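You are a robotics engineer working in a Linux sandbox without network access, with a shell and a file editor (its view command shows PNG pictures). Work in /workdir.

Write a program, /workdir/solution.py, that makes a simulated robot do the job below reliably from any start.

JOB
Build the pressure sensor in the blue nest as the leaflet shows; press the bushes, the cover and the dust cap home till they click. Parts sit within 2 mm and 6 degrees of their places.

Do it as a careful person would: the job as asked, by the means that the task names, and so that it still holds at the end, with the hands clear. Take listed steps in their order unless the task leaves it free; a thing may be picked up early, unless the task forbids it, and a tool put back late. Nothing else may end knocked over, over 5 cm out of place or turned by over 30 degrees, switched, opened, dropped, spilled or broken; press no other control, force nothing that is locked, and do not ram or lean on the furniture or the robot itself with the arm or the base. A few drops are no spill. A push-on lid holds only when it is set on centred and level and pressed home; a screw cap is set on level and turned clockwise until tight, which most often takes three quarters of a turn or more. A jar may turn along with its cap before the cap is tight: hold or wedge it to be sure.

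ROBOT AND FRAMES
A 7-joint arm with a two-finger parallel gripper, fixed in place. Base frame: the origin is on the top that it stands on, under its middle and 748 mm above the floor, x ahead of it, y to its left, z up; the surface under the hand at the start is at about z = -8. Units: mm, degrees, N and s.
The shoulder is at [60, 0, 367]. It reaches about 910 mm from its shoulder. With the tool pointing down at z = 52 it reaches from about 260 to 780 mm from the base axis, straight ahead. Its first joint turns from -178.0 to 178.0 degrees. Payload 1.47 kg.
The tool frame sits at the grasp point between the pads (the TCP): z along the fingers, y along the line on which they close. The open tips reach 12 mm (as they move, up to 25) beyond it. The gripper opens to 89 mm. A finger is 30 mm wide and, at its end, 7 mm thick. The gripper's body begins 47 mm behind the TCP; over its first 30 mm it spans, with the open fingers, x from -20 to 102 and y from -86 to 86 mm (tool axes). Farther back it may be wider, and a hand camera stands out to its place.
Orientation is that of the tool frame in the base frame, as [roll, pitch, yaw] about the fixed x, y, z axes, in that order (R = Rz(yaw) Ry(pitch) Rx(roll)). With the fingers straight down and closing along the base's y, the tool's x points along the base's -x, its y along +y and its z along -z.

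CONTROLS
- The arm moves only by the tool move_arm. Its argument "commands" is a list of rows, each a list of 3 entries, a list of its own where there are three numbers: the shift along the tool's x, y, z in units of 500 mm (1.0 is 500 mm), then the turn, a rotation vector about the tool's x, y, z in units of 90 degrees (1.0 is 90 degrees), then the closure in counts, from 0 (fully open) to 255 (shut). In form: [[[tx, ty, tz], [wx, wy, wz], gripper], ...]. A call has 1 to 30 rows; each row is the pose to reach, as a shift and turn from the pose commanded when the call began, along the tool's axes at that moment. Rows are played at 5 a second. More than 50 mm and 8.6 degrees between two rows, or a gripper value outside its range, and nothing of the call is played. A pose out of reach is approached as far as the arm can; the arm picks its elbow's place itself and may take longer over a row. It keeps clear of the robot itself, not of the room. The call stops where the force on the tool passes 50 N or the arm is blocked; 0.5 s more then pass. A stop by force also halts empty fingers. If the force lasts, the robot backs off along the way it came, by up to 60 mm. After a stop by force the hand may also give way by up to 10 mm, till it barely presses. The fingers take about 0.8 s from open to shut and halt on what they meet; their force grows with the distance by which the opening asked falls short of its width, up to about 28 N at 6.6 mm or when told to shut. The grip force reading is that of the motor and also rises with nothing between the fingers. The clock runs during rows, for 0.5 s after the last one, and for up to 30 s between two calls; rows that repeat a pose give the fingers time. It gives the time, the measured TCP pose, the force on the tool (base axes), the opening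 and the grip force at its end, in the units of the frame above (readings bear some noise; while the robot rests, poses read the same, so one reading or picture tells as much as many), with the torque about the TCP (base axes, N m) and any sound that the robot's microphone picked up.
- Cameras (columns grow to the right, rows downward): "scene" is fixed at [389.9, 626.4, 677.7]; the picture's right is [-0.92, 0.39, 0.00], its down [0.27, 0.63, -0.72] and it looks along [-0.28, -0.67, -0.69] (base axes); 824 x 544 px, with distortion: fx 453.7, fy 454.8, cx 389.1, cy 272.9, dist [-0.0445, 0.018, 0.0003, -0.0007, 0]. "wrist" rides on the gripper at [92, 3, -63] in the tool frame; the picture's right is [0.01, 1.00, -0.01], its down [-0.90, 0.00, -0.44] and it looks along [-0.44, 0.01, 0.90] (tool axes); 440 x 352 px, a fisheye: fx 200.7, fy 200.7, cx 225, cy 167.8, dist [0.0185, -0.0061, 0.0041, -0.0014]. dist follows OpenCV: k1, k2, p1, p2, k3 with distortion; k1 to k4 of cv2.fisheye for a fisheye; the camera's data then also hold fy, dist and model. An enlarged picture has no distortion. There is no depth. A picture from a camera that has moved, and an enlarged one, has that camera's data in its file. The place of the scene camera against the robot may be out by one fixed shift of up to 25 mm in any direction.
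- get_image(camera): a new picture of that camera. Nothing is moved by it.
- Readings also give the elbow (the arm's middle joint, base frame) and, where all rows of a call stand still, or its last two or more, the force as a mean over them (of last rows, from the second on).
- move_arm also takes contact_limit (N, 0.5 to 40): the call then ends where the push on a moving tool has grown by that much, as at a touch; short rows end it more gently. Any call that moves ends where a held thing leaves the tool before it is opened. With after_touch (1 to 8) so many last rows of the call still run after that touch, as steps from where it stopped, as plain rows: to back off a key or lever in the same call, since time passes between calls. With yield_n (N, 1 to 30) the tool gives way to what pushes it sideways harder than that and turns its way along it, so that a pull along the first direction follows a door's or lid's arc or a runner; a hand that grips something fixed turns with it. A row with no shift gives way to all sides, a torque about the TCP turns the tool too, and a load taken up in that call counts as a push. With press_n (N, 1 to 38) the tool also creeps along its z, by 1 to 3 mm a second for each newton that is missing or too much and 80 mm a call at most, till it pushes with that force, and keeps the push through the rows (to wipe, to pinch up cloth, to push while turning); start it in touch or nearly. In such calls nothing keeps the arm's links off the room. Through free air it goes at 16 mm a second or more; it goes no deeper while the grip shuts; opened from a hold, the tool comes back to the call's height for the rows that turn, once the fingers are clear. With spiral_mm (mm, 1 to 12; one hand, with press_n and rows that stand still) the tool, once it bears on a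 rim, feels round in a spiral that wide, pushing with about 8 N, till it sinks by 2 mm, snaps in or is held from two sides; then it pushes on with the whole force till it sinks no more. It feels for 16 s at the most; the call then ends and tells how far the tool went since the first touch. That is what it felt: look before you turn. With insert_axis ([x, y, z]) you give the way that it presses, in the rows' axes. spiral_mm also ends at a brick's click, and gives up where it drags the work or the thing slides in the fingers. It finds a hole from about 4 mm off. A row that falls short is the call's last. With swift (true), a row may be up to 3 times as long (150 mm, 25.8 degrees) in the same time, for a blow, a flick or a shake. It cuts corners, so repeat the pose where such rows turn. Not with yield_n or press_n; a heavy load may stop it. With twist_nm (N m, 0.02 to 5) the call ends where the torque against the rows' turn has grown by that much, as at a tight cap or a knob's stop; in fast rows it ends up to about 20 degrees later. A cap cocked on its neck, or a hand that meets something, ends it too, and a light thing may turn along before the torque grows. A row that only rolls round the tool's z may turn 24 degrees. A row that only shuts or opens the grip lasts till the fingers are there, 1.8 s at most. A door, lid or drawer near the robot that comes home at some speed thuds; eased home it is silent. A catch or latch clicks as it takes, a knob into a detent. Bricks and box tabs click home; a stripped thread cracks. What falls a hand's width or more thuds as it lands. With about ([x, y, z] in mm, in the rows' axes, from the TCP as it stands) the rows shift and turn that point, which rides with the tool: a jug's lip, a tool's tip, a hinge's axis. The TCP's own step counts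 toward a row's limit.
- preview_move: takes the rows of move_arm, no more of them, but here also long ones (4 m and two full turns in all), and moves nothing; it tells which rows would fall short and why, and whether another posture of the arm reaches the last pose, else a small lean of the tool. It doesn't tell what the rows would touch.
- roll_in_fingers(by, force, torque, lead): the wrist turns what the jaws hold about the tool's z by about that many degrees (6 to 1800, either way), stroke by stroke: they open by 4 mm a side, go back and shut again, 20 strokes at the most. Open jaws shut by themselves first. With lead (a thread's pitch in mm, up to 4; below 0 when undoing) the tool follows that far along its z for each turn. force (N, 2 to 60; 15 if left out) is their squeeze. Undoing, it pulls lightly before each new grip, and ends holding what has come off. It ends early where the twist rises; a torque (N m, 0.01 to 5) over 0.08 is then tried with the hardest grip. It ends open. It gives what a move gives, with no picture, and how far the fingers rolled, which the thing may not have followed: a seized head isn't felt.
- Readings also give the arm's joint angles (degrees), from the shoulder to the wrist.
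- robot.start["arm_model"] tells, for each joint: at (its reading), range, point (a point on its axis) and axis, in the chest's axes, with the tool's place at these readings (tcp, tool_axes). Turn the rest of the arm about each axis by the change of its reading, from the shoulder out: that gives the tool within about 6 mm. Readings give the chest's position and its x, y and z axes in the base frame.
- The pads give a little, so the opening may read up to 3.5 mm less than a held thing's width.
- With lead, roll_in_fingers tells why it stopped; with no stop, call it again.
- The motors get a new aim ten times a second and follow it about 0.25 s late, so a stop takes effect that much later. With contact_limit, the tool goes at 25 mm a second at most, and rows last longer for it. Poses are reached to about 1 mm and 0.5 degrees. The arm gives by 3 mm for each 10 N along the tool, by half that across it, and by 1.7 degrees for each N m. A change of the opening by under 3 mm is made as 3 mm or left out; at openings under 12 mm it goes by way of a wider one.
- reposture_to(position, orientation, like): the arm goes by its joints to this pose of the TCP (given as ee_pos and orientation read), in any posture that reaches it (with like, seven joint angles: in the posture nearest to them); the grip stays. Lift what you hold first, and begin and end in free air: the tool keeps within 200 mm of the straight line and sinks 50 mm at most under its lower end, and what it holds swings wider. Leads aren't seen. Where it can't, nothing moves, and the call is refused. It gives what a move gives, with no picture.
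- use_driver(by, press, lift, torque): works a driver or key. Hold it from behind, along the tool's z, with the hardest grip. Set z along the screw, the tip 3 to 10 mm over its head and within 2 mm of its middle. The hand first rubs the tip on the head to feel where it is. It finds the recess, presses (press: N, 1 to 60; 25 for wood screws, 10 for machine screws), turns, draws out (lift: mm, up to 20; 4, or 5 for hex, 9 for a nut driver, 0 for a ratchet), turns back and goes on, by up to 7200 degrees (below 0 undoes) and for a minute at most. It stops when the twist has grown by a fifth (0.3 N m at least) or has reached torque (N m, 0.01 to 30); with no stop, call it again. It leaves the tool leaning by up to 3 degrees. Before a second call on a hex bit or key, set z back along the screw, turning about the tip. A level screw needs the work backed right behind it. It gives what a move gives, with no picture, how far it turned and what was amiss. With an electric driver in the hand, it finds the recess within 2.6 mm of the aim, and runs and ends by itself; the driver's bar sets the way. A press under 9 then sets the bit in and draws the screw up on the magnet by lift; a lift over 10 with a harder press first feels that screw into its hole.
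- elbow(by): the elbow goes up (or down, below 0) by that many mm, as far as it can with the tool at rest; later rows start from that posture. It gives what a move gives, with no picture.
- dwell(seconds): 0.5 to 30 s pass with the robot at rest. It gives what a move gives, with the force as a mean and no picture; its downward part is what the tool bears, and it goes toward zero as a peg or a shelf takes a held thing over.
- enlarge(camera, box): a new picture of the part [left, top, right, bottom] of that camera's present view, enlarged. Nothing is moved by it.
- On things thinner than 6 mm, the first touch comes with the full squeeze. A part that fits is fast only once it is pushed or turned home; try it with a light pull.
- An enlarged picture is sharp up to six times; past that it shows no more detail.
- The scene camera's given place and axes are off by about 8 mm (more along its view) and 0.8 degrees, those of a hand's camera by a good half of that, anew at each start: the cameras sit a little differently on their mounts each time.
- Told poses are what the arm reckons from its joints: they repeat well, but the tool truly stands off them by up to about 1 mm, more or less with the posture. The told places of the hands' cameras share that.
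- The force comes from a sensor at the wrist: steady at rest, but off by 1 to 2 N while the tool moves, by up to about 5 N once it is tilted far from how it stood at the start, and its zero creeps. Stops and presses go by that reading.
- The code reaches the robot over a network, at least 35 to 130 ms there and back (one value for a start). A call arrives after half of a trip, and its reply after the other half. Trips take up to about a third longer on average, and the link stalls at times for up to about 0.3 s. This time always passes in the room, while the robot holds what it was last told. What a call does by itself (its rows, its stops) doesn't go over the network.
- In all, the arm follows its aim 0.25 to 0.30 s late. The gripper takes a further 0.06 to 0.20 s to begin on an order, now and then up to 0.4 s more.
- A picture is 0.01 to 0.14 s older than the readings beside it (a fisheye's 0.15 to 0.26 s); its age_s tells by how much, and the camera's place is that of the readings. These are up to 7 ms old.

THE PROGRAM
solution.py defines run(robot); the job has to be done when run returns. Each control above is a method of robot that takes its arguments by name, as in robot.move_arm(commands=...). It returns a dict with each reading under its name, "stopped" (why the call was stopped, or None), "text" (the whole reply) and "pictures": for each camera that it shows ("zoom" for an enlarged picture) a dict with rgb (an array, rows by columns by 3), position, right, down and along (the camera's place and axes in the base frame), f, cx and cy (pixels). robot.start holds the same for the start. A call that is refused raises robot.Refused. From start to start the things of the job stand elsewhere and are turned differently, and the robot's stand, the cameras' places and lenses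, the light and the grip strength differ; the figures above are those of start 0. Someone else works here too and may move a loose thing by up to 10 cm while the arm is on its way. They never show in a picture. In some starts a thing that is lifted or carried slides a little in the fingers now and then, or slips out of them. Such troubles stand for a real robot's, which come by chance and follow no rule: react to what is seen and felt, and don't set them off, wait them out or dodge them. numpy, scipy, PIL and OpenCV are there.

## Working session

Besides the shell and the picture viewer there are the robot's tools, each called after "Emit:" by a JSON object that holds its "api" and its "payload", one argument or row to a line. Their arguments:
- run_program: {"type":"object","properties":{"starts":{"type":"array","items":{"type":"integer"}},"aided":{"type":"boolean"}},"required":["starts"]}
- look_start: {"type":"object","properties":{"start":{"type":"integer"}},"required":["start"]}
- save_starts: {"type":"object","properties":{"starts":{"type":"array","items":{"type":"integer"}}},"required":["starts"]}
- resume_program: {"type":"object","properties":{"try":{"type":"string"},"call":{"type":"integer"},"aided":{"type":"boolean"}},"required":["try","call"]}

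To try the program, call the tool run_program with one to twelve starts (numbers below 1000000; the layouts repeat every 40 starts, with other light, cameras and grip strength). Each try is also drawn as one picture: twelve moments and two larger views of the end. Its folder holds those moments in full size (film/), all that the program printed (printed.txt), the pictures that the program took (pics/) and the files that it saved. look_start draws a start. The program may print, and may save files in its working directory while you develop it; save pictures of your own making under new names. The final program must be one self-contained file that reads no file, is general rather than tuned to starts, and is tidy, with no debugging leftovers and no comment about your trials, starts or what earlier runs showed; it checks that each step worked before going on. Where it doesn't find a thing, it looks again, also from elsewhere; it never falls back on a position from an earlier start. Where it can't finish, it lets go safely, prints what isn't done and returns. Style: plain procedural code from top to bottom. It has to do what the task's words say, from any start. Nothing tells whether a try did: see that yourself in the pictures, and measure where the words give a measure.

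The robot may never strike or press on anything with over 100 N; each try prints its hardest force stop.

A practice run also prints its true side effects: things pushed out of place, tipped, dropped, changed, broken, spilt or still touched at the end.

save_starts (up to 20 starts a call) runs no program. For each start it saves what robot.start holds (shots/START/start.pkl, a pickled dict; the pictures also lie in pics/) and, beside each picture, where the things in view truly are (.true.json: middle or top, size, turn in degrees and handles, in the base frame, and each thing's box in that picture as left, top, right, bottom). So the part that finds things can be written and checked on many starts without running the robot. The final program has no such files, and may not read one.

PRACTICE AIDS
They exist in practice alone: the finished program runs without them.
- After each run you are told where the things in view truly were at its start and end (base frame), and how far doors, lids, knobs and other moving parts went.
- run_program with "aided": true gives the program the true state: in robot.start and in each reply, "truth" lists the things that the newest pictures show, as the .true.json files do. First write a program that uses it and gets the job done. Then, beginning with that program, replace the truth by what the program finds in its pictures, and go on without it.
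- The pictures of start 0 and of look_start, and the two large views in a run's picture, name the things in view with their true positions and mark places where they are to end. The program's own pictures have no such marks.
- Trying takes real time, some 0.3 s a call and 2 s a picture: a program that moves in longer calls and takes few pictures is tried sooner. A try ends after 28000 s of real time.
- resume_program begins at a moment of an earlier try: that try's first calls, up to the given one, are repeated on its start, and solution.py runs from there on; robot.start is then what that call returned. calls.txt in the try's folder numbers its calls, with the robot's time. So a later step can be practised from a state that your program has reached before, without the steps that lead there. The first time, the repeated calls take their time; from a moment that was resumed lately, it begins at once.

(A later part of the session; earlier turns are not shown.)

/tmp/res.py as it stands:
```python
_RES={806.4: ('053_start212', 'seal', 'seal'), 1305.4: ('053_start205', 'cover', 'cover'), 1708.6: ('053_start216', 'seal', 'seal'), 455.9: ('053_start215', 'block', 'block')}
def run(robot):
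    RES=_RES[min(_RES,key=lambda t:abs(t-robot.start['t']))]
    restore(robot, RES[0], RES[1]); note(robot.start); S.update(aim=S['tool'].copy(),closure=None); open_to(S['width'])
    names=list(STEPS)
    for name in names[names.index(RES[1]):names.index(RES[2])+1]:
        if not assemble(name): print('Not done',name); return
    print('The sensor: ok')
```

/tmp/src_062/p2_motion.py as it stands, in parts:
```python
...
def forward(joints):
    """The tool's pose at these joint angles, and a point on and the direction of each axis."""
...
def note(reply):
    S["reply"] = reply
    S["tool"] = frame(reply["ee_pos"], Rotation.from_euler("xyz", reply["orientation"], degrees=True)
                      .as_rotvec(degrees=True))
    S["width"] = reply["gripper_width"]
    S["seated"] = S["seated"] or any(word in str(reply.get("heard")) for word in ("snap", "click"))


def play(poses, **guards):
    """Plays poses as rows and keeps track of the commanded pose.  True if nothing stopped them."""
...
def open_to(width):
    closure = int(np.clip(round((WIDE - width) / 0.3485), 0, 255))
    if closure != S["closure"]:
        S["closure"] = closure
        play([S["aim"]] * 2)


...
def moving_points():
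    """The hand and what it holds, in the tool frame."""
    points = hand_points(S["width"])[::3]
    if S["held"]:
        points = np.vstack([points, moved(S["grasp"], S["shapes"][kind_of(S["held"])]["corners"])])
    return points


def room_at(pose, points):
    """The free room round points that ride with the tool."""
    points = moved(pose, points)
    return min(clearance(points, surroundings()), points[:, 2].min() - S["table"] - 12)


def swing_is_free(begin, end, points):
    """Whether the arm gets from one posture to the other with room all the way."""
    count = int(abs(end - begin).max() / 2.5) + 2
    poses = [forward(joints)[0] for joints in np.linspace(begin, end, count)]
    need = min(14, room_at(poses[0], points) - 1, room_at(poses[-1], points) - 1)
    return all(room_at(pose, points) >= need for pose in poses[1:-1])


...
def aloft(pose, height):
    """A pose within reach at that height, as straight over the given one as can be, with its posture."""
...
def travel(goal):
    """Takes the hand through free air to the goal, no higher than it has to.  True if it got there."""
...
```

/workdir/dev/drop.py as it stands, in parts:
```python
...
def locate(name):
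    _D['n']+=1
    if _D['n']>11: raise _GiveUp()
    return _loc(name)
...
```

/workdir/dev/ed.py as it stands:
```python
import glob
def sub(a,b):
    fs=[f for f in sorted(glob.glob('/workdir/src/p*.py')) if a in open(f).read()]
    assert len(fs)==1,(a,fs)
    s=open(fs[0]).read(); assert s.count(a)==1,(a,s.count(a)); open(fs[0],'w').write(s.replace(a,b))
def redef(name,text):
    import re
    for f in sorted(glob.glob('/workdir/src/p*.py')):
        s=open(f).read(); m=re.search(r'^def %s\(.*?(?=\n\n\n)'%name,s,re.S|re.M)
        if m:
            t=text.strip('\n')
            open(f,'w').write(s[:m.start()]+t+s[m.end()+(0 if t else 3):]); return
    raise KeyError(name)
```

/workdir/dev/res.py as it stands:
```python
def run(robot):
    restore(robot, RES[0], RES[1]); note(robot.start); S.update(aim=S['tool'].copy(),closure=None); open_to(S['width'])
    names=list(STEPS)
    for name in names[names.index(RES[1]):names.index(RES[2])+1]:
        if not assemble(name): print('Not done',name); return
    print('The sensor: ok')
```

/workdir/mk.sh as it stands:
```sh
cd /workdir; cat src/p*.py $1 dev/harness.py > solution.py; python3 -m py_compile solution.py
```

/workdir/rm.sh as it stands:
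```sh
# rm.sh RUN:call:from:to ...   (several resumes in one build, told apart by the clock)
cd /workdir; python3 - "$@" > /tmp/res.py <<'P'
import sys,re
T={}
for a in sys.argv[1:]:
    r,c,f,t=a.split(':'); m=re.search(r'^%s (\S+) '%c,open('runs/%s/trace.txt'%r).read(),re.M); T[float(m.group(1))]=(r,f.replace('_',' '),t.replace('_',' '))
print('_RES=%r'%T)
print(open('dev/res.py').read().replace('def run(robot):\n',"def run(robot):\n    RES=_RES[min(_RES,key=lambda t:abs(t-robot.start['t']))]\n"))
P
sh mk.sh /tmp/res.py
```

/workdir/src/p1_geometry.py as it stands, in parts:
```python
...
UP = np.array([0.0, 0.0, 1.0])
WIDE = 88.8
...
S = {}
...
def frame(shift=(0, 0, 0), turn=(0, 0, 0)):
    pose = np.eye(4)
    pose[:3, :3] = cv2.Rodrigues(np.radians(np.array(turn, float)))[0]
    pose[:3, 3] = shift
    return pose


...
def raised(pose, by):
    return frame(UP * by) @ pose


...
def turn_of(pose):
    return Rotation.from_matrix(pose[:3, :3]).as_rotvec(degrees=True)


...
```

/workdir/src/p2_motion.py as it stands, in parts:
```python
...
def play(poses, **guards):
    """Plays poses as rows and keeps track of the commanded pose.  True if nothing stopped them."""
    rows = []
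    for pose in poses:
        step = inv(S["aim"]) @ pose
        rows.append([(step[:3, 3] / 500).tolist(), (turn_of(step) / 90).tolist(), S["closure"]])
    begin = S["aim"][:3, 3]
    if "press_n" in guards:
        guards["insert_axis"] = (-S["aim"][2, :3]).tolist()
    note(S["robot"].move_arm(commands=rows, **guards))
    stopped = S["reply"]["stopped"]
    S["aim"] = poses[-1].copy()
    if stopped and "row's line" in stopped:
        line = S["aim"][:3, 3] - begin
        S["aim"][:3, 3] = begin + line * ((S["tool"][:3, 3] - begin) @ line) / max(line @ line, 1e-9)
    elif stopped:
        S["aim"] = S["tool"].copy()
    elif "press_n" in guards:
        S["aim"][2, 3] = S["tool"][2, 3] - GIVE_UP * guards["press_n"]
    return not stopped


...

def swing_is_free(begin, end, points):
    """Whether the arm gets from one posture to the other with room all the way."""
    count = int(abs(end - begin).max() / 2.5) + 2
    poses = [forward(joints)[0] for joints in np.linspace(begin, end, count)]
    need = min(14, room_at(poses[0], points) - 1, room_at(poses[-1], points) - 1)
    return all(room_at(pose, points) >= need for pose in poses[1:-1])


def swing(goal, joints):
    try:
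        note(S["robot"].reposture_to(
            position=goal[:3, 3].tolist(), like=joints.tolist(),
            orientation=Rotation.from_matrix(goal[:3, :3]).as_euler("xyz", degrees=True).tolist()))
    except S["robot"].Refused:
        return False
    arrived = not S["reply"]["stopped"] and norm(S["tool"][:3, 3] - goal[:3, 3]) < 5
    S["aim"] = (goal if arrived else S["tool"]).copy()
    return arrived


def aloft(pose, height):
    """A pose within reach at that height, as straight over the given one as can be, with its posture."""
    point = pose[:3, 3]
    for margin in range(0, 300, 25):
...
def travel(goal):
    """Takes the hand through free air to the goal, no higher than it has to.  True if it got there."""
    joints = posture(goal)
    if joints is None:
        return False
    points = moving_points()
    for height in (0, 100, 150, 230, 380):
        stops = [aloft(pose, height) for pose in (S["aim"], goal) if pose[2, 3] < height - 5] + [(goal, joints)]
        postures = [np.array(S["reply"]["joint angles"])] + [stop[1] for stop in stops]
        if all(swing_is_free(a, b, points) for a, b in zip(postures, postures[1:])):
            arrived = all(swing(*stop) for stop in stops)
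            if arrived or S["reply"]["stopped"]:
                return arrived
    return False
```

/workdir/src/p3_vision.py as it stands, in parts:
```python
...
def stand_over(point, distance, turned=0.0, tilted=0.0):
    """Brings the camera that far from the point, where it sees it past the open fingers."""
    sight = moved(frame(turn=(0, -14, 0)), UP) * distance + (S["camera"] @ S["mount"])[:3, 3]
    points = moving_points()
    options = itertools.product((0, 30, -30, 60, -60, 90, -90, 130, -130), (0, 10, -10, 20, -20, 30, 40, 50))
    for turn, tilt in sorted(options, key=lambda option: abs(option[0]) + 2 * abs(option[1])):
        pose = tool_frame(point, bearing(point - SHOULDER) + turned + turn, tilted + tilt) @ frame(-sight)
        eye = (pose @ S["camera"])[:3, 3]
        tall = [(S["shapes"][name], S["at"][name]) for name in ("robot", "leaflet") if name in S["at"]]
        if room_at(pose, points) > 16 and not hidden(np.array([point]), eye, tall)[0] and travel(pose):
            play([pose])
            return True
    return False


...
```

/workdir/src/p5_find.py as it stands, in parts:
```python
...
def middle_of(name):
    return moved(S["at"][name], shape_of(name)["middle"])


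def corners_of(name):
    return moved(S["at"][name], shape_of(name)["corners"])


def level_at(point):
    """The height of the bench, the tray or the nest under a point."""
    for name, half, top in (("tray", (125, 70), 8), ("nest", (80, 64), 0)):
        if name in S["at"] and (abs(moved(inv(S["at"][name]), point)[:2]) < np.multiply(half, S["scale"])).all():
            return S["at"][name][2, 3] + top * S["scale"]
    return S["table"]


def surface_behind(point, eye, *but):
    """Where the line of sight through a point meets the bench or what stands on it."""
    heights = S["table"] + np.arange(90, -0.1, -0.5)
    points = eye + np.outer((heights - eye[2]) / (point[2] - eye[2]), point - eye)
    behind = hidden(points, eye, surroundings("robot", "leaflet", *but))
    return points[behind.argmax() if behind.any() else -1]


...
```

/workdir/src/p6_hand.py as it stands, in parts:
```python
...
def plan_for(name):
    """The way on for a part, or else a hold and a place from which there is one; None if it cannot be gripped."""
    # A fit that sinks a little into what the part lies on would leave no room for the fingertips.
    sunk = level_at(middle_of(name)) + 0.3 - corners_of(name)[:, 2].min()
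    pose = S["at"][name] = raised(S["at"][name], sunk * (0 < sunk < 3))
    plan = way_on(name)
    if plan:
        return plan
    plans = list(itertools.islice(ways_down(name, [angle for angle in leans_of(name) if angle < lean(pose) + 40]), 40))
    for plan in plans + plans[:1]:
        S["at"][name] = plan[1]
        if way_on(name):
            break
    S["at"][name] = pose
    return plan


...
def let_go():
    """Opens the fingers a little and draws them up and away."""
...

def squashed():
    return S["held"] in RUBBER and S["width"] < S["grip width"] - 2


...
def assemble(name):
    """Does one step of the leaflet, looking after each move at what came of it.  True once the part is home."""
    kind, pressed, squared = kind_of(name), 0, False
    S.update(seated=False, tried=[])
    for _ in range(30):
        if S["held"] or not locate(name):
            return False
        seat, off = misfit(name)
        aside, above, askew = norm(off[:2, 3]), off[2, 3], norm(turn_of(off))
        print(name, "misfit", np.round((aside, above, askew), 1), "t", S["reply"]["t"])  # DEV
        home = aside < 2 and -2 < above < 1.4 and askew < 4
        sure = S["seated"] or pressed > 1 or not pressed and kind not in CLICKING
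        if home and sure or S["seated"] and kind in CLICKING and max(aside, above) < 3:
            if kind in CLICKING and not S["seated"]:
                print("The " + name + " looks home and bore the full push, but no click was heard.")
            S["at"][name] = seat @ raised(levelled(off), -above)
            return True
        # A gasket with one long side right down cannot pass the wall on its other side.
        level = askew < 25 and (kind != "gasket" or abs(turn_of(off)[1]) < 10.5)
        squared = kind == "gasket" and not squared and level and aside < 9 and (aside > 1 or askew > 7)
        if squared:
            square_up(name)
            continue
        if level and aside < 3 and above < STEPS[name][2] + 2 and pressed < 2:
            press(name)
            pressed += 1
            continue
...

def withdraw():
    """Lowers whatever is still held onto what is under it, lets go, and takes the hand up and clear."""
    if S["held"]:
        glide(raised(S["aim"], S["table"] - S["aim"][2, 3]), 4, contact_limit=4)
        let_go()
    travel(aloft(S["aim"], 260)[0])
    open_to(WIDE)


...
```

View /workdir/view/s.png

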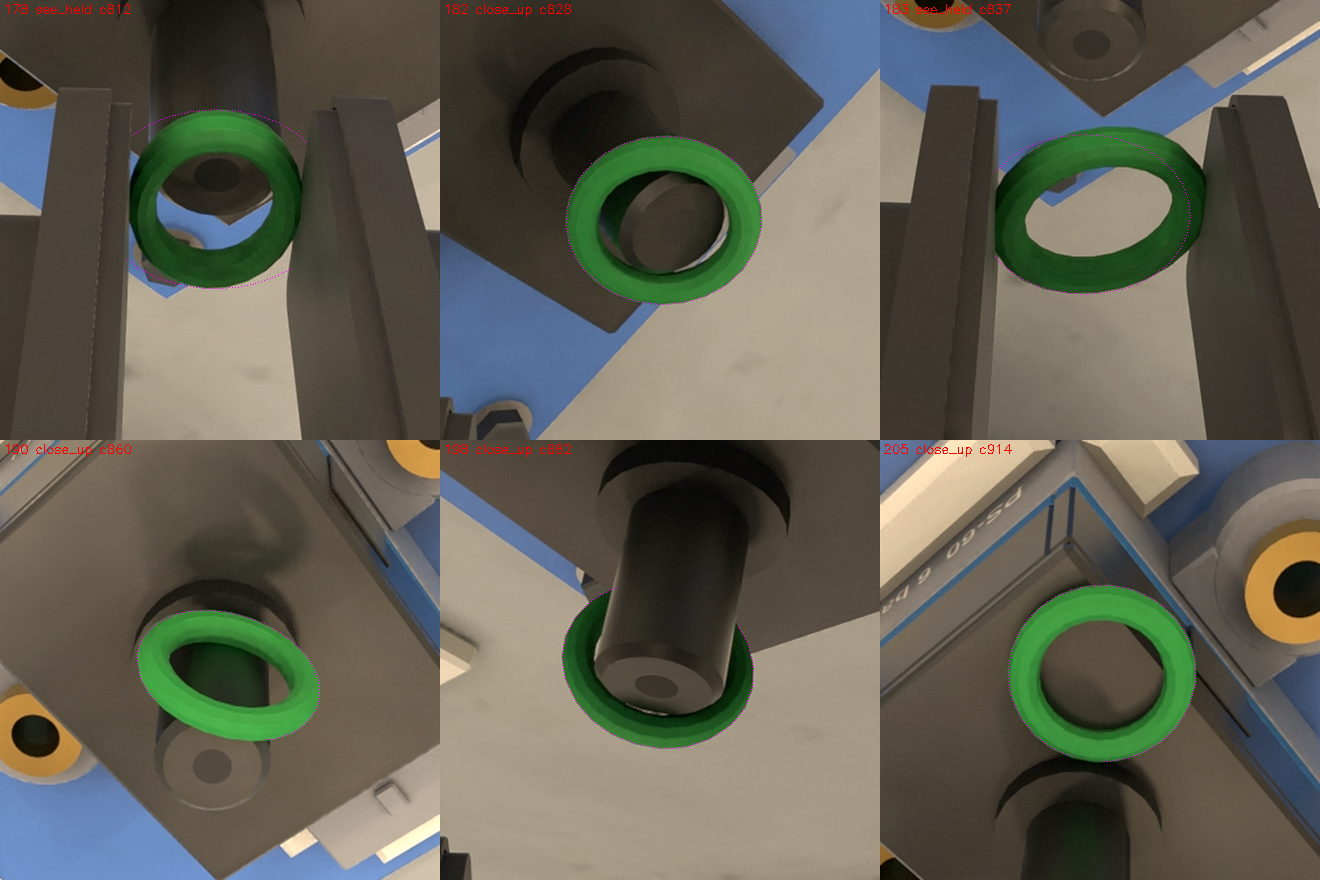

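```bash
cd /workdir && rm -rf /tmp/src_067 && cp -r src /tmp/src_067 && python3 - <<'P'
exec(open('dev/ed.py').read())
redef('glide','''
def line(begin, goal, step):
    """The tool's poses along a straight line, step mm apart."""
    way = inv(begin) @ goal
    count = int(max(norm(way[:3, 3]) / step, norm(turn_of(way)) / 6)) + 1
    return [begin @ frame(way[:3, 3] * i / count, turn_of(way) * i / count) for i in range(count + 1)]


def glide(goal, step=20.0, **guards):
    """Moves the tool along a straight line, by step mm a row."""
    poses = line(S["aim"], goal, step)[1:]
    return all(play(poses[i:i + 29] + [poses[i:i + 29][-1]], **guards) for i in range(0, len(poses), 29))
''')
sub('''        line = S["aim"][:3, 3] - begin
        S["aim"][:3, 3] = begin + line * ((S["tool"][:3, 3] - begin) @ line) / max(line @ line, 1e-9)''',
'''        way = S["aim"][:3, 3] - begin
        S["aim"][:3, 3] = begin + way * ((S["tool"][:3, 3] - begin) @ way) / max(way @ way, 1e-9)''')
redef('swing_is_free','''
def arc(begin, end):
    """The tool's poses as the joints turn from one posture to another."""
    return [forward(joints)[0] for joints in np.linspace(begin, end, int(abs(end - begin).max() / 2.5) + 2)]


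def is_free(poses):
    """Whether the hand and what it holds get through these poses with room all the way."""
    points = moving_points()
    need = min(14, room_at(poses[0], points) - 1, room_at(poses[-1], points) - 1)
    return all(room_at(pose, points) >= need for pose in poses[1:-1])
''')
redef('swing','''
def swing(goal, joints):
    """Goes to the goal by the joints; where the arm finds no way with a part in hand, along a free line."""
    try:
        note(S["robot"].reposture_to(
            position=goal[:3, 3].tolist(), like=joints.tolist(),
            orientation=Rotation.from_matrix(goal[:3, :3]).as_euler("xyz", degrees=True).tolist()))
    except S["robot"].Refused:
        if not S["held"] or not is_free(line(S["aim"], goal, 10)):
            return False
        glide(goal, contact_limit=10)
    arrived = not S["reply"]["stopped"] and norm(S["tool"][:3, 3] - goal[:3, 3]) < 5
    S["aim"] = (goal if arrived else S["tool"]).copy()
    return arrived
''')
sub('''    points = moving_points()
    for height in (0, 100''','''    for height in (0, 100''')
sub('swing_is_free(a, b, points)','is_free(arc(a, b))')
sub('''    sunk = level_at(middle_of(name)) + 0.3 - corners_of(name)[:, 2].min()
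''','''    middle = middle_of(name)
    level = max(level_at(middle), surface_behind(middle, middle + 500 * UP, name)[2])
    sunk = level + 0.3 - corners_of(name)[:, 2].min()
''')
sub('''        level = askew < 25 and (kind != "gasket"''','''        level = askew < (33 if kind == "seal" else 25) and (kind != "gasket"''')
sub('''def squashed():''','''def put_away():
    """Lowers whatever is still held onto what is under it, and lets go."""
    if S["held"]:
        glide(raised(S["aim"], S["table"] - S["aim"][2, 3]), 4, contact_limit=4)
        let_go()


def squashed():''')
redef('withdraw','''
def withdraw():
    """Takes the empty hand up and clear."""
    put_away()
    travel(aloft(S["aim"], 260)[0])
    open_to(WIDE)
''')
sub('''        if S["held"] or not locate(name):
            return False
''','''        put_away()
        if not locate(name):
            return False
''')
P
grep -n "\barc\b\|\bline\b" src/*.py | head -20; cat dev/drop.py; cat dev/h6.py; grep -n "^20[0-9] \|^21[0-9] \|^22[0-2] " runs/067_start367/trace.txt | cut -c1-120; grep -n "DROP" runs/067_start3{67,91,62}/trace.txt
```

```text
src/p1_geometry.py:218:    arc = np.radians(np.arange(-90, 91, 18))
src/p1_geometry.py:251:        "seal": ([lathe(0, 0, *zip(10 + 2 * np.cos(arc), 2 + 2 * np.sin(arc)))], [], []),
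src/p2_motion.py:61:    if stopped and "row's line" in stopped:
src/p2_motion.py:71:def line(begin, goal, step):
src/p2_motion.py:72:    """The tool's poses along a straight line, step mm apart."""
src/p2_motion.py:79:    """Moves the tool along a straight line, by step mm a row."""
src/p2_motion.py:80:    poses = line(S["aim"], goal, step)[1:]
src/p2_motion.py:114:def arc(begin, end):
src/p2_motion.py:127:    """Goes to the goal by the joints; where the arm finds no way with a part in hand, along a free line."""
src/p2_motion.py:133:        if not S["held"] or not is_free(line(S["aim"], goal, 10)):
src/p2_motion.py:164:        if all(is_free(arc(a, b)) for a, b in zip(postures, postures[1:])):
src/p5_find.py:24:    """Where the line of sight through a point meets the bench or what stands on it."""
src/p5_find.py:213:    """A pose moved along the line of sight to that height."""


_ins=insert; _asm=assemble; _loc=locate; _D={}
class _GiveUp(Exception): pass
def locate(name):
    _D['n']+=1
    if _D['n']>11: raise _GiveUp()
    return _loc(name)
def insert(name):
    rng=np.random.default_rng(int(S['scale']*1e7)+len(S['done']))
    if name not in _D and rng.random()<0.6:
        _D[name]=1
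        _,seat=best_seat(name,S['grasp'],S['grip width'])
        goal=raised(seat@inv(S['grasp']),STEPS[name][2]*S['scale']+28)
        u=moved(spin(bearing((S['aim']-goal)[:3,3])+rng.uniform(-25,25)),(1,0,0)); d=rng.uniform(0,90)
        if travel(frame(u*(d+40))@goal) and holding():
            c=S['closure']; S['closure']=int((WIDE-max(S['grip width']+4,12.5))/0.3485)
            play([frame(u*max(d+40-14*i,0))@goal for i in range(1,7)])
            S['closure']=255; play([S['aim']]*4); print('The DROP',name,round(d),'call',_W.n)
        if not holding(): return False
    _D[name]=1
    return _ins(name)
def assemble(name):
    _D['n']=0
    try: ok=_asm(name)
    except _GiveUp: ok=False
    if not ok:
        print('Not done STEP',name,'call',_W.n)
        return name in S['at'] and kind_of(name) in ('bush','ring','seal') and not S['held']
    return True
exec(open('/workdir/dev/off.py').read())
for a in sys.argv[1:]:
    r,i=a.split(':'); P=load(runs(r)[0]); p=P[int(i)]; name,M=p['fit']
    S.update(at=dict(p['at']),tried=[],held=None); S['at'][name]=M
    seat=nearest_seat(name,M); off=inv(seat)@M; print(a,name,off[:3,3],np.degrees(np.arcsin(off[:2,2])),'axes z',M[2,:3])
    t=time.time(); gs=list(grips_on(name,range(-180,180,10)))
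    from collections import Counter
    c=Counter(); things,others=surroundings(),surroundings(name)
    for cost,tool,w in gs:
        spot=tuple((inv(M)@tool@frame((0,0,fingertip(w))))[:2,3].round(-1).astype(int))
        if release(name,inv(tool)@M,0)[0]==np.inf: c[spot,'release']+=1; continue
        cl=moved(tool,hand_points(w+2))
        if clearance(cl,[(shape_of(name),M)])<=0: c[spot,'self']+=1; continue
        if clearance(cl+UP,others,1)<=0: c[spot,'others']+=1; continue
        c[spot,'awk' if awkwardness(tool,12.5,things)==np.inf else 'OK']+=1
    print({k:sum(v for kk,v in c.items() if kk[1]==k) for k in ('release','self','others','awk','OK')}, sorted({tuple(map(int,k[0])) for k in c}))
    pl=plan_for(name); print('  plan',pl and (round(pl[0][0],1),inv(pl[0][1])[:3,3],round(180-lean(M@inv(pl[0][1]))),pl[1] is None),round(time.time()-t))
    w=way_out(name); print('  out',w and ((inv(M)@w[0]@frame((0,0,fingertip(0))))[:3,3],w[1]))
261:200 333.0 mov [606.0, 385.3, 35.8] [179.9, 0.1, 29.8] F[0.2, 0.6, 0.1] w16.0 g28.0 j[36, 63, -1, 68, 1, 48, 5]   
263:201 334.4 mov [605.7, 384.8, 46.1] [179.9, 0.2, 29.8] F[0.7, 0.0, 0.0] w16.0 g27.5 j[36, 62, -1, 69, 1, 49, 5]   
264:202 335.9 mov [605.6, 384.8, 87.8] [179.9, 0.2, 29.8] F[0.8, 0.1, -0.1] w16.0 g27.9 j[36, 57, -1, 71, 1, 52, 5]   
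265:203 338.0 rep [397.7, 301.8, 90.1] [179.8, 0.2, -2.3] F[0.6, 0.1, 0.0] w16.0 g27.7 j[42, 23, 0, 132, 0, 25, 44]   
266:204 339.7 mov [319.7, 270.4, 90.3] [179.8, 0.2, -2.3] F[0.5, 0.1, 0.3] w20.8 g0.1 j[46, 14, 0, 148, 0, 18, 49]   
267:205 341.5 mov [320.1, 269.4, 90.2] [179.8, 0.2, -2.3] F[0.3, 0.2, 0.0] w0.0 g22.2 j[46, 14, 0, 148, 0, 18, 48]   
269:206 342.9 mov [320.1, 269.4, 90.2] [179.8, 0.2, -2.3] F[0.5, 0.0, 0.2] w0.0 g23.0 j[46, 14, 0, 148, 0, 18, 48]   
271:207 344.8 mov [319.6, 269.5, 120.0] [179.8, 0.2, -2.3] F[0.7, 0.0, 0.0] w0.0 g22.7 j[45, 8, 1, 149, 0, 24, 48]   
272:208 346.4 mov [319.6, 269.5, 119.9] [179.8, 0.2, -2.3] F[0.4, -0.2, 0.3] w60.5 g0.0 j[45, 8, 1, 149, 0, 24, 48]   
273:209 348.1 rep [299.2, 255.5, 144.0] [-179.9, 15.1, 46.0] F[0.9, -1.1, -0.2] w60.5 g0.0 j[41, 8, 6, 140, -1, 47, 1]  
274:210 348.9 mov [299.2, 255.6, 143.8] [180.0, 15.1, 45.8] F[0.8, -1.1, -0.2] w60.5 g0.1 j[41, 8, 6, 140, -1, 47, 2]   
277:212 367.2 rep [320.5, 207.5, 129.0] [179.8, -5.0, 95.9] F[0.6, 0.7, 0.0] w60.5 g0.1 j[32, -1, 6, 159, 13, 20, -70]  
278:213 368.0 mov [320.6, 207.9, 129.2] [179.8, -5.0, 95.8] F[0.6, 0.8, 0.3] w60.5 g0.0 j[32, -1, 6, 159, 13, 20, -69]  
281:215 386.0 rep [317.6, 275.8, 323.4] [179.8, -0.1, 46.1] F[0.7, -0.2, 0.2] w60.5 g0.0 j[47, -17, 0, 135, 0, 62, 1]   
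282:216 386.8 mov [317.6, 275.9, 323.4] [179.8, 0.0, 46.1] F[0.7, -0.3, 0.0] w60.5 g0.1 j[47, -17, 0, 135, 0, 62, 1]   
287:219 402.9 rep [396.6, 275.5, 125.2] [-179.9, 15.1, 70.3] F[0.6, -1.6, 0.1] w60.5 g0.1 j[43, 22, -1, 123, -9, 49, -22
288:220 403.7 mov [396.6, 275.6, 125.2] [-180.0, 15.0, 70.3] F[0.8, -1.6, -0.2] w60.5 g0.0 j[43, 22, -1, 123, -9, 48, -2
292:222 411.5 mov [396.6, 275.7, 125.3] [-180.0, 15.0, 70.3] F[0.7, -1.3, -0.3] w27.2 g0.0 j[43, 22, -1, 123, -9, 48, -2
runs/067_start367/trace.txt:122:#### The DROP bush 1 84 call 98
runs/067_start367/trace.txt:268:#### The DROP bush 2 49 call 205
runs/067_start391/trace.txt:124:#### The DROP bush 1 12 call 98
runs/067_start391/trace.txt:282:#### The DROP bush 2 50 call 212
runs/067_start391/trace.txt:445:#### The DROP block 34 call 329
runs/067_start362/trace.txt:152:#### The DROP bush 1 11 call 111
runs/067_start362/trace.txt:356:#### The DROP bush 2 77 call 253
runs/067_start362/trace.txt:537:#### The DROP block 53 call 386
runs/067_start362/trace.txt:652:#### The DROP board 73 call 474
runs/067_start362/trace.txt:727:#### The DROP ring 67 call 533
runs/067_start362/trace.txt:1059:#### The DROP seal 70 call 777
```

```bash
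cd /workdir && sed -i 's/def arc(begin/def sweep(begin/; s/is_free(arc(a, b))/is_free(sweep(a, b))/' src/p2_motion.py && grep -n "^21[3-6] \|^33[0-4] " runs/067_start391/trace.txt | cut -c1-120;  grep -n "^81[5-9] \|^82[0-2] \|^90[0-9] " runs/067_start362/trace.txt | cut -c1-120
```

```text
283:213 377.6 mov [279.4, 260.7, 83.7] [179.8, 0.0, 5.5] F[-0.5, -0.8, 0.2] w0.0 g21.2 j[49, 11, 1, 155, -2, 14, 46]   
285:214 379.6 mov [279.5, 260.3, 113.4] [179.8, 0.0, 5.5] F[-0.1, -0.4, 0.0] w0.0 g21.7 j[48, 4, 2, 156, -1, 20, 45]   
286:215 381.4 mov [279.6, 260.4, 113.4] [179.8, 0.0, 5.5] F[-0.2, -0.5, 0.1] w60.1 g0.1 j[48, 4, 2, 156, -1, 20, 45]   
287:216 383.1 rep [271.4, 251.6, 135.2] [179.8, 14.7, 50.0] F[-0.2, 0.1, 0.5] w60.1 g0.0 j[45, 6, 5, 145, -1, 44, 1]   
446:330 608.8 mov [318.5, 246.1, 89.5] [-179.9, 0.3, 95.4] F[0.0, -0.2, -0.1] w0.0 g22.8 j[41, 12, 2, 152, -2, 17, -50] 
448:331 610.8 mov [318.4, 246.3, 119.2] [-179.9, 0.3, 95.4] F[-0.5, -0.2, -0.2] w0.0 g22.6 j[40, 6, 3, 152, -1, 23, -51]
449:332 612.6 mov [318.5, 246.4, 119.1] [-179.9, 0.3, 95.4] F[-0.5, -0.5, 0.0] w59.7 g0.1 j[40, 6, 3, 152, -1, 23, -51] 
450:333 614.4 rep [309.5, 237.6, 143.0] [179.8, 15.1, 43.3] F[-0.7, 0.1, 0.2] w59.7 g0.1 j[43, 7, 0, 141, 0, 47, 0]   
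451:334 615.2 mov [309.4, 237.4, 142.9] [179.8, 15.1, 43.5] F[-0.8, 0.2, 0.1] w59.7 g0.1 j[43, 7, 0, 141, 0, 47, 0]   
1105:815 1763.6 mov [290.2, 264.1, 101.0] [-179.7, -0.1, 43.5] F[0.5, 0.9, 0.3] w17.6 g1.5 j[45, 8, 4, 154, -1, 18, 6] {
1107:816 1765.1 mov [290.2, 264.1, 101.1] [-179.7, -0.1, 43.5] F[0.6, 0.9, 0.3] w17.6 g1.3 j[45, 8, 4, 154, -1, 18, 6]  
1108:817 1766.5 mov [290.2, 264.1, 101.1] [-179.7, -0.1, 43.5] F[0.5, 1.0, 0.3] w17.6 g1.4 j[45, 8, 4, 154, -1, 18, 6]  
1109:818 1767.8 mov [290.2, 264.2, 101.0] [179.9, 0.2, 43.5] F[0.4, 1.0, 0.6] w31.6 g0.0 j[46, 8, 3, 153, -2, 18, 7]   
1110:819 1769.2 mov [291.3, 264.3, 111.1] [179.9, 0.2, 43.5] F[0.4, 1.1, 0.5] w31.6 g0.0 j[45, 6, 3, 153, -1, 20, 6]   
1111:820 1770.6 mov [290.6, 264.0, 152.8] [179.9, 0.2, 43.5] F[0.4, 0.9, 0.2] w31.6 g0.1 j[45, -2, 4, 153, 0, 29, 5]   
1112:821 1771.9 rep [290.8, 253.3, 173.5] [179.8, 15.0, 48.8] F[0.5, 0.9, 0.6] w31.6 g0.0 j[44, 2, 4, 140, -1, 52, 0]   
1113:822 1772.8 mov [290.7, 253.4, 173.4] [179.8, 15.0, 48.8] F[0.7, 0.9, 0.7] w31.6 g0.0 j[44, 2, 4, 140, -1, 52, 0]   
1211:900 1966.2 mov [302.4, 265.2, 331.5] [180.0, 0.0, 48.8] F[0.5, 1.0, 0.6] w60.1 g0.0 j[46, -22, 1, 138, 1, 64, -2]  
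1212:902 1967.4 rep [286.6, 246.4, 296.7] [180.0, -0.1, 48.8] F[0.3, 1.0, 0.5] w60.1 g0.2 j[46, -25, 2, 146, 1, 59, -2] 
1213:903 1968.2 mov [286.8, 246.5, 296.8] [180.0, 0.0, 48.8] F[0.4, 1.1, 0.4] w60.1 g0.0 j[46, -25, 1, 146, 1, 59, -2]  
1216:905 1970.0 rep [315.5, 270.7, 169.9] [-179.7, 15.0, 78.4] F[0.5, 1.0, 0.4] w60.1 g0.0 j[47, 7, 3, 136, -9, 51, -22]
1217:906 1970.8 mov [315.2, 270.7, 170.4] [179.9, 15.0, 78.3] F[0.5, 1.0, 0.5] w60.1 g0.0 j[47, 6, 3, 136, -10, 51, -21]
1221:908 1984.4 mov [315.2, 270.7, 170.4] [179.9, 15.0, 78.3] F[0.4, 1.1, 0.5] w0.0 g17.5 j[47, 6, 3, 136, -10, 51, -21]
1222:909 1985.7 rep [326.3, 286.4, 332.1] [-179.9, -0.3, 48.2] F[0.7, 0.9, 0.2] w0.0 g17.9 j[44, -15, 2, 132, 1, 63, -2]
```

```bash
cd /workdir && sh rm.sh 067_start367:208:bush_2:bush_2 067_start391:332:block:block 067_start362:820:seal:seal 067_start362:906:seal:seal && echo ok
```

```text
ok
```

Emit:
{"api": "resume_program", "payload": {
  "try": "runs/067_start367",
  "call": 208,
  "aided": true
}}

```text
start 367: the program ran to its end; ended at 789 s after 214 calls; force stops 0; side effects: none; picture: runs/068_start367/film.png
truly, at the start (base frame, mm): open housing middle [267.0, 420.0, 12.0], turned -98.0 degrees; contact block middle [409.0, 395.0, 9.0], turned -98.0 degrees; circuit board middle [693.0, 141.0, 7.0], turned 33.0 degrees; gel ring middle [597.0, 245.0, 19.0], turned -5.0 degrees; cover gasket middle [679.0, 314.0, 17.0], turned 13.0 degrees; stem seal middle [647.0, 240.0, 17.0], turned 155.0 degrees; stem cover middle [190.0, 244.0, 23.0], turned -100.0 degrees; flanged bush middle [607.0, 385.0, 8.0], turned 120.0 degrees; flanged bush middle [665.0, 18.0, 8.0], turned 26.0 degrees; dust cap middle [768.0, 436.0, 8.0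], turned 7.0 degrees
truly, at the end (base frame, mm): open housing middle [355.0, 253.0, 24.0], turned -2.0 degrees; contact block middle [409.0, 395.0, 9.0], turned -98.0 degrees; circuit board middle [693.0, 141.0, 7.0], turned 33.0 degrees; gel ring middle [597.0, 245.0, 19.0], turned -5.0 degrees; cover gasket middle [679.0, 314.0, 17.0], turned 13.0 degrees; stem seal middle [647.0, 240.0, 17.0], turned 155.0 degrees; stem cover middle [190.0, 244.0, 23.0], turned -100.0 degrees; flanged bush middle [315.0, 267.0, 22.0], turned 17.0 degrees; flanged bush middle [396.0, 265.0, 22.0], turned 69.0 degrees; dust cap middle [768.0, 436.0, 8.0], turned 7.0 degrees; kitting board middle [599.0, 287.0, 9.0], turned -5.0 degrees; leaflet middle [407.0, 604.0, 132.0], turned 3.0 degrees
The sensor: ok
real 617 cpu 206
```

Emit:
{"api": "resume_program", "payload": {
  "try": "runs/067_start391",
  "call": 332,
  "aided": true
}}

```text
start 391: the program ran to its end; ended at 755 s after 68 calls; force stops 0; side effects: none; picture: runs/069_start391/film.png
truly, at the start (base frame, mm): open housing middle [133.0, 322.0, 4.0], turned -90.0 degrees; contact block middle [539.0, 418.0, 1.0], turned 154.0 degrees; circuit board middle [236.0, 360.0, -1.0], turned 12.0 degrees; gel ring middle [566.0, 245.0, 11.0], turned -5.0 degrees; cover gasket middle [659.0, 318.0, 9.0], turned -6.0 degrees; stem seal middle [620.0, 242.0, 9.0], turned -35.0 degrees; stem cover middle [23.0, 349.0, 16.0], turned -11.0 degrees; flanged bush middle [513.0, 300.0, 9.0], turned -86.0 degrees; flanged bush middle [765.0, 214.0, 0.0], turned 55.0 degrees; dust cap middle [468.0, 77.0, -1.0], turned -38.0 degrees; leaflet middle [357.0, 579.0, 124.0], turned 7.0 degrees
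truly, at the end (base frame, mm): open housing middle [318.0, 252.0, 17.0], turned 5.0 degrees; contact block middle [319.0, 246.0, 28.0], turned 6.0 degrees; circuit board middle [236.0, 360.0, -1.0], turned 12.0 degrees; gel ring middle [566.0, 245.0, 11.0], turned -5.0 degrees; cover gasket middle [659.0, 318.0, 9.0], turned -6.0 degrees; stem seal middle [620.0, 242.0, 9.0], turned -35.0 degrees; stem cover middle [23.0, 349.0, 16.0], turned -11.0 degrees; flanged bush middle [274.0, 262.0, 14.0], turned -132.0 degrees; flanged bush middle [360.0, 270.0, 14.0], turned 100.0 degrees; dust cap middle [468.0, 77.0, -1.0], turned -38.0 degrees; kitting board middle [568.0, 290.0, 1.0], turned -5.0 degrees; leaflet middle [357.0, 579.0, 124.0], turned 7.0 degrees
The sensor: ok
real 183 cpu 64
```

Emit:
{"api": "resume_program", "payload": {
  "try": "runs/067_start362",
  "call": 820,
  "aided": true
}}

```text
start 362: the program ran to its end; ended at 2456 s after 398 calls; force stops 1, the hardest at 517 N; side effects: none; picture: runs/070_start362/film.png
truly, at the start (base frame, mm): open housing middle [253.0, 123.0, 7.0], turned 142.0 degrees; contact block middle [376.0, 357.0, 3.0], turned -164.0 degrees; circuit board middle [755.0, 319.0, 1.0], turned 167.0 degrees; gel ring middle [565.0, 207.0, 14.0], turned 2.0 degrees; cover gasket middle [644.0, 280.0, 11.0], turned -161.0 degrees; stem seal middle [616.0, 209.0, 11.0], turned 8.0 degrees; stem cover middle [162.0, 357.0, 18.0], turned 10.0 degrees; flanged bush middle [349.0, 76.0, 3.0], turned -177.0 degrees; flanged bush middle [634.0, 102.0, 3.0], turned 147.0 degrees; dust cap middle [386.0, 165.0, 2.0], turned 31.0 degrees; kitting board middle [561.0, 251.0, 3.0], turned 2.0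 degrees; leaflet middle [385.0, 574.0, 127.0], turned 0.0 degrees
truly, at the end (base frame, mm): open housing middle [290.0, 250.0, 19.0], turned -1.0 degrees; contact block middle [209.0, 365.0, -1.0], turned 97.0 degrees; circuit board middle [403.0, 307.0, 1.0], turned 10.0 degrees; gel ring middle [401.0, 222.0, -2.0], turned 45.0 degrees; cover gasket middle [367.0, 307.0, 6.0], turned 151.0 degrees; stem seal middle [290.0, 263.0, 53.0], turned -32.0 degrees; stem cover middle [290.0, 263.0, 51.0], turned -1.0 degrees; flanged bush middle [331.0, 262.0, 16.0], turned 155.0 degrees; flanged bush middle [332.0, 335.0, 3.0], turned -140.0 degrees; dust cap middle [386.0, 165.0, 2.0], turned 31.0 degrees; kitting board middle [565.0, 247.0, 3.0], turned 4.0 degrees; leaflet middle [385.0, 574.0, 127.0], turned 0.0 degrees
The sensor: ok
real 828 cpu 170
```

Emit:
{"api": "resume_program", "payload": {
  "try": "runs/067_start362",
  "call": 906,
  "aided": true
}}

```text
start 362: the program ran to its end; ended at 3107 s after 565 calls; force stops 2, the hardest at 91 N; side effects: none; picture: runs/071_start362/film.png
truly, at the start (base frame, mm): open housing middle [253.0, 123.0, 7.0], turned 142.0 degrees; contact block middle [376.0, 357.0, 3.0], turned -164.0 degrees; circuit board middle [755.0, 319.0, 1.0], turned 167.0 degrees; gel ring middle [565.0, 207.0, 14.0], turned 2.0 degrees; cover gasket middle [644.0, 280.0, 11.0], turned -161.0 degrees; stem seal middle [616.0, 209.0, 11.0], turned 8.0 degrees; stem cover middle [162.0, 357.0, 18.0], turned 10.0 degrees; flanged bush middle [349.0, 76.0, 3.0], turned -177.0 degrees; flanged bush middle [634.0, 102.0, 3.0], turned 147.0 degrees; dust cap middle [386.0, 165.0, 2.0], turned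 31.0 degrees; kitting board middle [561.0, 251.0, 3.0], turned 2.0 degrees; leaflet middle [385.0, 574.0, 127.0], turned 0.0 degrees
truly, at the end (base frame, mm): 
Not done seal
real 1482 cpu 442
```

```bash
cd /workdir && for r in 068_start367 069_start391 070_start362 071_start362; do echo "== $r"; grep -n "passed its limit" runs/$r/trace.txt | cut -c1-260; grep -n -i "limit at\|force" runs/$r/calls.txt | cut -c1-200 | head -5; grep -c REFUSED runs/$r/trace.txt; done; head -3 runs/070_start362/calls.txt | cut -c1-200; grep "####" runs/070_start362/trace.txt | grep -v "rec \|  press" | cut -c1-150 | head -120
```

```text
== 068_start367
18
== 069_start391
0
== 070_start362
129:95 1941.0 mov [298.2, 280.2, 100.7] [178.5, -1.5, 89.2] F[-2.0, 0.6, 10.0] w20.8 g9.3 j[45, 10, 4, 152, -3, 16, -37]  stopped in row 3: the force on the tool passed its limit at 517 N (the readings are from after the stop); the  
130:####    ! 95 [298.2, 280.2, 100.7] stopped in row 3: the force on the tool passed its limit at 517 N (the readings are from after the stop); the commanded pose is now the measured one None
0
== 071_start362
94:68 2115.0 mov [455.3, 221.0, 27.2] [179.7, -0.1, 90.0] F[0.7, 0.9, 0.4] w28.9 g0.1 j[29, 34, 0, 130, -1, 16, -60]  stopped in row 1: the force on the tool passed its limit at 50 N (the readings are from after the stop); the c 
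95:####    ! 68 [455.3, 221.0, 27.2] stopped in row 1: the force on the tool passed its limit at 50 N (the readings are from after the stop); the commanded pose is now the measured one None
680:547 3055.4 mov [362.8, 234.9, 34.8] [179.8, -19.4, 0.3] F[0.2, 0.4, 0.3] w0.0 g22.5 j[38, 27, -4, 140, -107, 10, 141] {'contact_limit': 15} stopped in row 10: the force on the tool passed its limit at 91 N (the readings are from after the stop); the  
681:####    ! 547 [362.8, 234.9, 34.8] stopped in row 10: the force on the tool passed its limit at 91 N (the readings are from after the stop); the commanded pose is now the measured one None
0
1 1.0 s move_arm
2 4.9 s reposture_to
3 5.8 s move_arm
#### == STEP seal call 1
####   see [0] 0.57 lean 0.0 err [184.6 -20.    8.7] tilt 148
####   see [1] 1.0 lean 0.0 err [184.6 -20.    8.7] tilt 148
####   see [3] 0.96 lean 31.6 err [-1.3  0.1 -0.5] tilt 148
####   see [4] 0.99 lean 32.0 err [-0.5 -0.2 -0.6] tilt 148
#### seal misfit [144.9 -50.8  32. ] t 1793.2
####   see [5] 0.99 lean 31.5 err [-0.8 -0.2 -0.8] tilt 148
####   at grip [0.2, 0.6, 0.7] 1.08 slant 22
####   overlap 0.57
####   grip 24.8 17.6 [-0.1  0.1 -1.4]
####   held 6 [-0.1  -0.3   0.   -0.39 -0.05 -0.42] 0.8
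#### LOST seal 17.2 [436.  99.  -4.]
####   see [7] 1.0 lean 0.0 err [-0.1  0.3  0. ] tilt 180
#### seal misfit [222.  -56.5   0. ] t 1847.9
####   see [8] 1.0 lean 0.0 err [-0.1  0.6  0.1] tilt 180
####   at grip [1.0, 1.1, 0.8] 0.68 slant 0
####   overlap 0.89
####   grip 24.8 17.9 [ 0.1 -0.4 -1.2]
####   held 9 [-0.09 -0.32  0.28  0.01  0.58 -0.17] 0.79
####   held 10 [-0.16 -0.02  0.14  0.05 -0.15 -0.02] 0.77
####   seat 11 [-0.18  0.23 -0.  ] 0.07 0.75
####   down (0, 0) [ -0.37  -0.51 -25.04] [-0.  -0.3 -0.2] [0.7, 0.8, 1.0]
####   see [12] 0.63 lean 0.0 err [  8.9  -0.3 -13.5] tilt 95
####   see [13] 0.52 lean 19.5 err [  8.7  -0.2 -13.7] tilt 95
####   seat 14 [-0.2  -0.19 -0.03] 0.16 0.86
#### seal misfit [ 0.8 -0.1 19.5] t 1903.0
####   seat 15 [-0.81 -0.03  0.35] -0.02 0.7
####    ! 95 [298.2, 280.2, 100.7] stopped in row 3: the force on the tool passed its limit at 517 N (the readings are from after the stop); the comma
####    ! 97 [296.6, 277.5, 103.5] stopped in row 3: the held thing left the tool; the commanded pose is now the measured one None
####   ease 24.33 [13.9  5.6] [-0.5, 0.4, 4.1] 17.2
####   see [16] 0.6 lean 0.0 err [ 10.9  11.7 -93.5] tilt 163
####    ! 104 [305.9, 215.7, 163.1] None thud
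####   see [17] 0.52 lean 0.0 err [216.9 -92.3  56.5] tilt 0
####   see [20] 0.84 lean 0.1 err [0.2 0.5 0.7] tilt 0
####   see [21] 1.0 lean 0.0 err [-0.  -0.  -0.2] tilt 0
#### seal misfit [235.8 -56.7   0. ] t 1993.0
####   see [22] 0.99 lean 0.0 err [ 0.2  0.2 -0.1] tilt 0
####   at grip [0.4, 0.8, 0.4] 0.82 slant 0
####   overlap 0.67
####   grip 24.8 17.6 [ 0.1 -0.  -1.5]
####   held 23 [-0.87 -0.06  0.04  0.26  0.04  1.01] 0.97
####   held 24 [ 0.05  0.06 -0.04  0.18 -0.07  0.87] 0.95
####   seat 25 [-0.67 -0.27 -0.06] 0.19 0.77
####   down (0, 0) [  0.08  -0.18 -25.08] [ 0.3 -0.   0.1] [0.5, 1.0, 0.4]
####   see [26] 1.0 lean 33.1 err [-0.7  0.  -0.3] tilt 33
####   seat 27 [-0.83 -0.34  0.26] 0.27 0.81
#### seal misfit [ 0.9 19.6 33.4] t 2035.4
####   see [28] 0.99 lean 32.7 err [-0.3  0.1  0.4] tilt 33
####   at grip [0.5, 0.8, 0.4] -0.24 slant 25
####   overlap 0.52
####   grip 24.8 24.4 [-0.1 -0.2  0.2]
####   held 29 [-0.22  0.09  0.22  0.01 -0.63  0.04] 0.92
####   see [32] 1.0 lean 0.0 err [-0.5  0.6 -0.4] tilt 0
####   see [33] 1.0 lean 0.0 err [-0.4  0.3 -0.2] tilt 0
#### seal misfit [106.7 -56.7   0. ] t 2103.5
####   see [34] 1.0 lean 0.0 err [-0.3  0.3  0.1] tilt 0
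####   at grip [0.7, 0.9, 0.3] 0.58 slant 0
####   overlap 0.84
####   grip 24.8 17.9 [-0.   0.3 -1.5]
#### LOST seal 17.2 [293. 371.  45.]
####   see [35] 1.0 lean 0.0 err [ 0.1  0.6 -0.2] tilt 0
#### seal misfit [107.  -56.7   0. ] t 2130.9
####   see [36] 0.99 lean 0.0 err [0.3 0.4 0. ] tilt 0
####   at grip [0.3, 0.6, 1.4] 0.93 slant 0
####   overlap 0.88
####   grip 24.8 18.5 [ 0.1 -0.2 -1.3]
#### LOST seal 17.6 [292. 372.  45.]
####   see [37] 0.99 lean 0.0 err [-0.3  0.2 -0.2] tilt 0
#### seal misfit [107.5 -56.7   0. ] t 2158.2
####   see [38] 0.98 lean 0.0 err [-0.2 -0.   0. ] tilt 0
####   at grip [0.5, 1.0, 0.5] 0.72 slant 0
####   overlap 0.96
####   grip 24.8 17.9 [-0.1  0.3 -1.5]
#### LOST seal 17.2 [293. 372.  44.]
####   see [39] 1.0 lean 0.0 err [ 0.1 -0.2 -0.1] tilt 0
#### seal misfit [106.2 -56.6   0. ] t 2185.1
####   see [40] 1.0 lean 0.0 err [-0.1 -0.1  0.1] tilt 0
####   at grip [0.6, 0.4, 0.7] 0.71 slant 0
####   overlap 0.88
####   grip 24.8 18.5 [-0.6 -0.1 -1.4]
#### LOST seal 17.6 [292. 370.  45.]
####   see [41] 1.0 lean 0.0 err [ 0.1  0.2 -0.1] tilt 0
#### seal misfit [105.5 -56.6   0. ] t 2212.8
####   see [42] 1.0 lean 0.0 err [0.  0.2 0.1] tilt 0
####   at grip [0.7, 1.1, 0.7] 0.75 slant 0
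####   overlap 0.82
####   grip 24.8 17.6 [ 0.2  0.1 -1.3]
#### LOST seal 16.8 [292. 370.  44.]
####   see [43] 1.0 lean 0.0 err [-0.2  0.3 -0.1] tilt 0
#### seal misfit [105.7 -56.6   0. ] t 2241.9
####   see [44] 1.0 lean 0.0 err [-0.   0.4 -0.1] tilt 0
####   at grip [0.7, 0.7, 0.6] 0.87 slant 0
####   overlap 0.75
####   grip 24.8 17.9 [ 0.1 -0.1 -1.8]
#### LOST seal 17.2 [292. 370.  44.]
####   see [45] 1.0 lean 0.0 err [ 0.1  0.5 -0.2] tilt 0
#### seal misfit [105.9 -56.7   0. ] t 2271.3
####   see [46] 1.0 lean 0.0 err [-0.1  0.8  0.2] tilt 0
####   at grip [0.7, 1.1, 0.5] 0.69 slant 0
####   overlap 0.79
####   grip 24.8 17.9 [-0.2 -0.3 -1.4]
#### LOST seal 17.6 [292. 370.  44.]
####   see [47] 1.0 lean 0.0 err [-0.6 -0.3 -0.2] tilt 0
#### seal misfit [105.  -56.7   0. ] t 2301.7
####   see [48] 1.0 lean 0.0 err [-0.3 -0.1 -0.1] tilt 0
####   at grip [0.4, 0.9, 0.7] 0.7 slant 0
####   overlap 0.73
####   grip 24.8 17.6 [-0.1 -0.1 -1.6]
#### LOST seal 16.8 [291. 370.  44.]
####   see [49] 1.0 lean 0.0 err [-0.   0.5 -0.1] tilt 0
#### seal misfit [105.8 -56.6   0. ] t 2332.2
####   see [50] 1.0 lean 0.0 err [-0.1  0.7  0. ] tilt 0
####   at grip [0.4, 0.7, 0.7] 0.69 slant 0
####   overlap 0.77
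####   grip 24.8 16.0 [-0.3  0.3 -1.4]
####   held 51 [-0.47 -0.09  0.14 -0.16  0.18 -1.18] 0.96
####   held 52 [ 0.01  0.1   0.04 -0.13 -0.07 -1.08] 0.97
####   seat 53 [-0.95 -0.17 -0.11] 0.18 0.78
####   down (0, 0) [ -0.15  -0.32 -25.76] [-0.1 -0.1  0.1] [0.5, 0.9, 0.4]
####   see [54] 1.0 lean 11.4 err [-0.7 -0.4 -1.3] tilt 11
```

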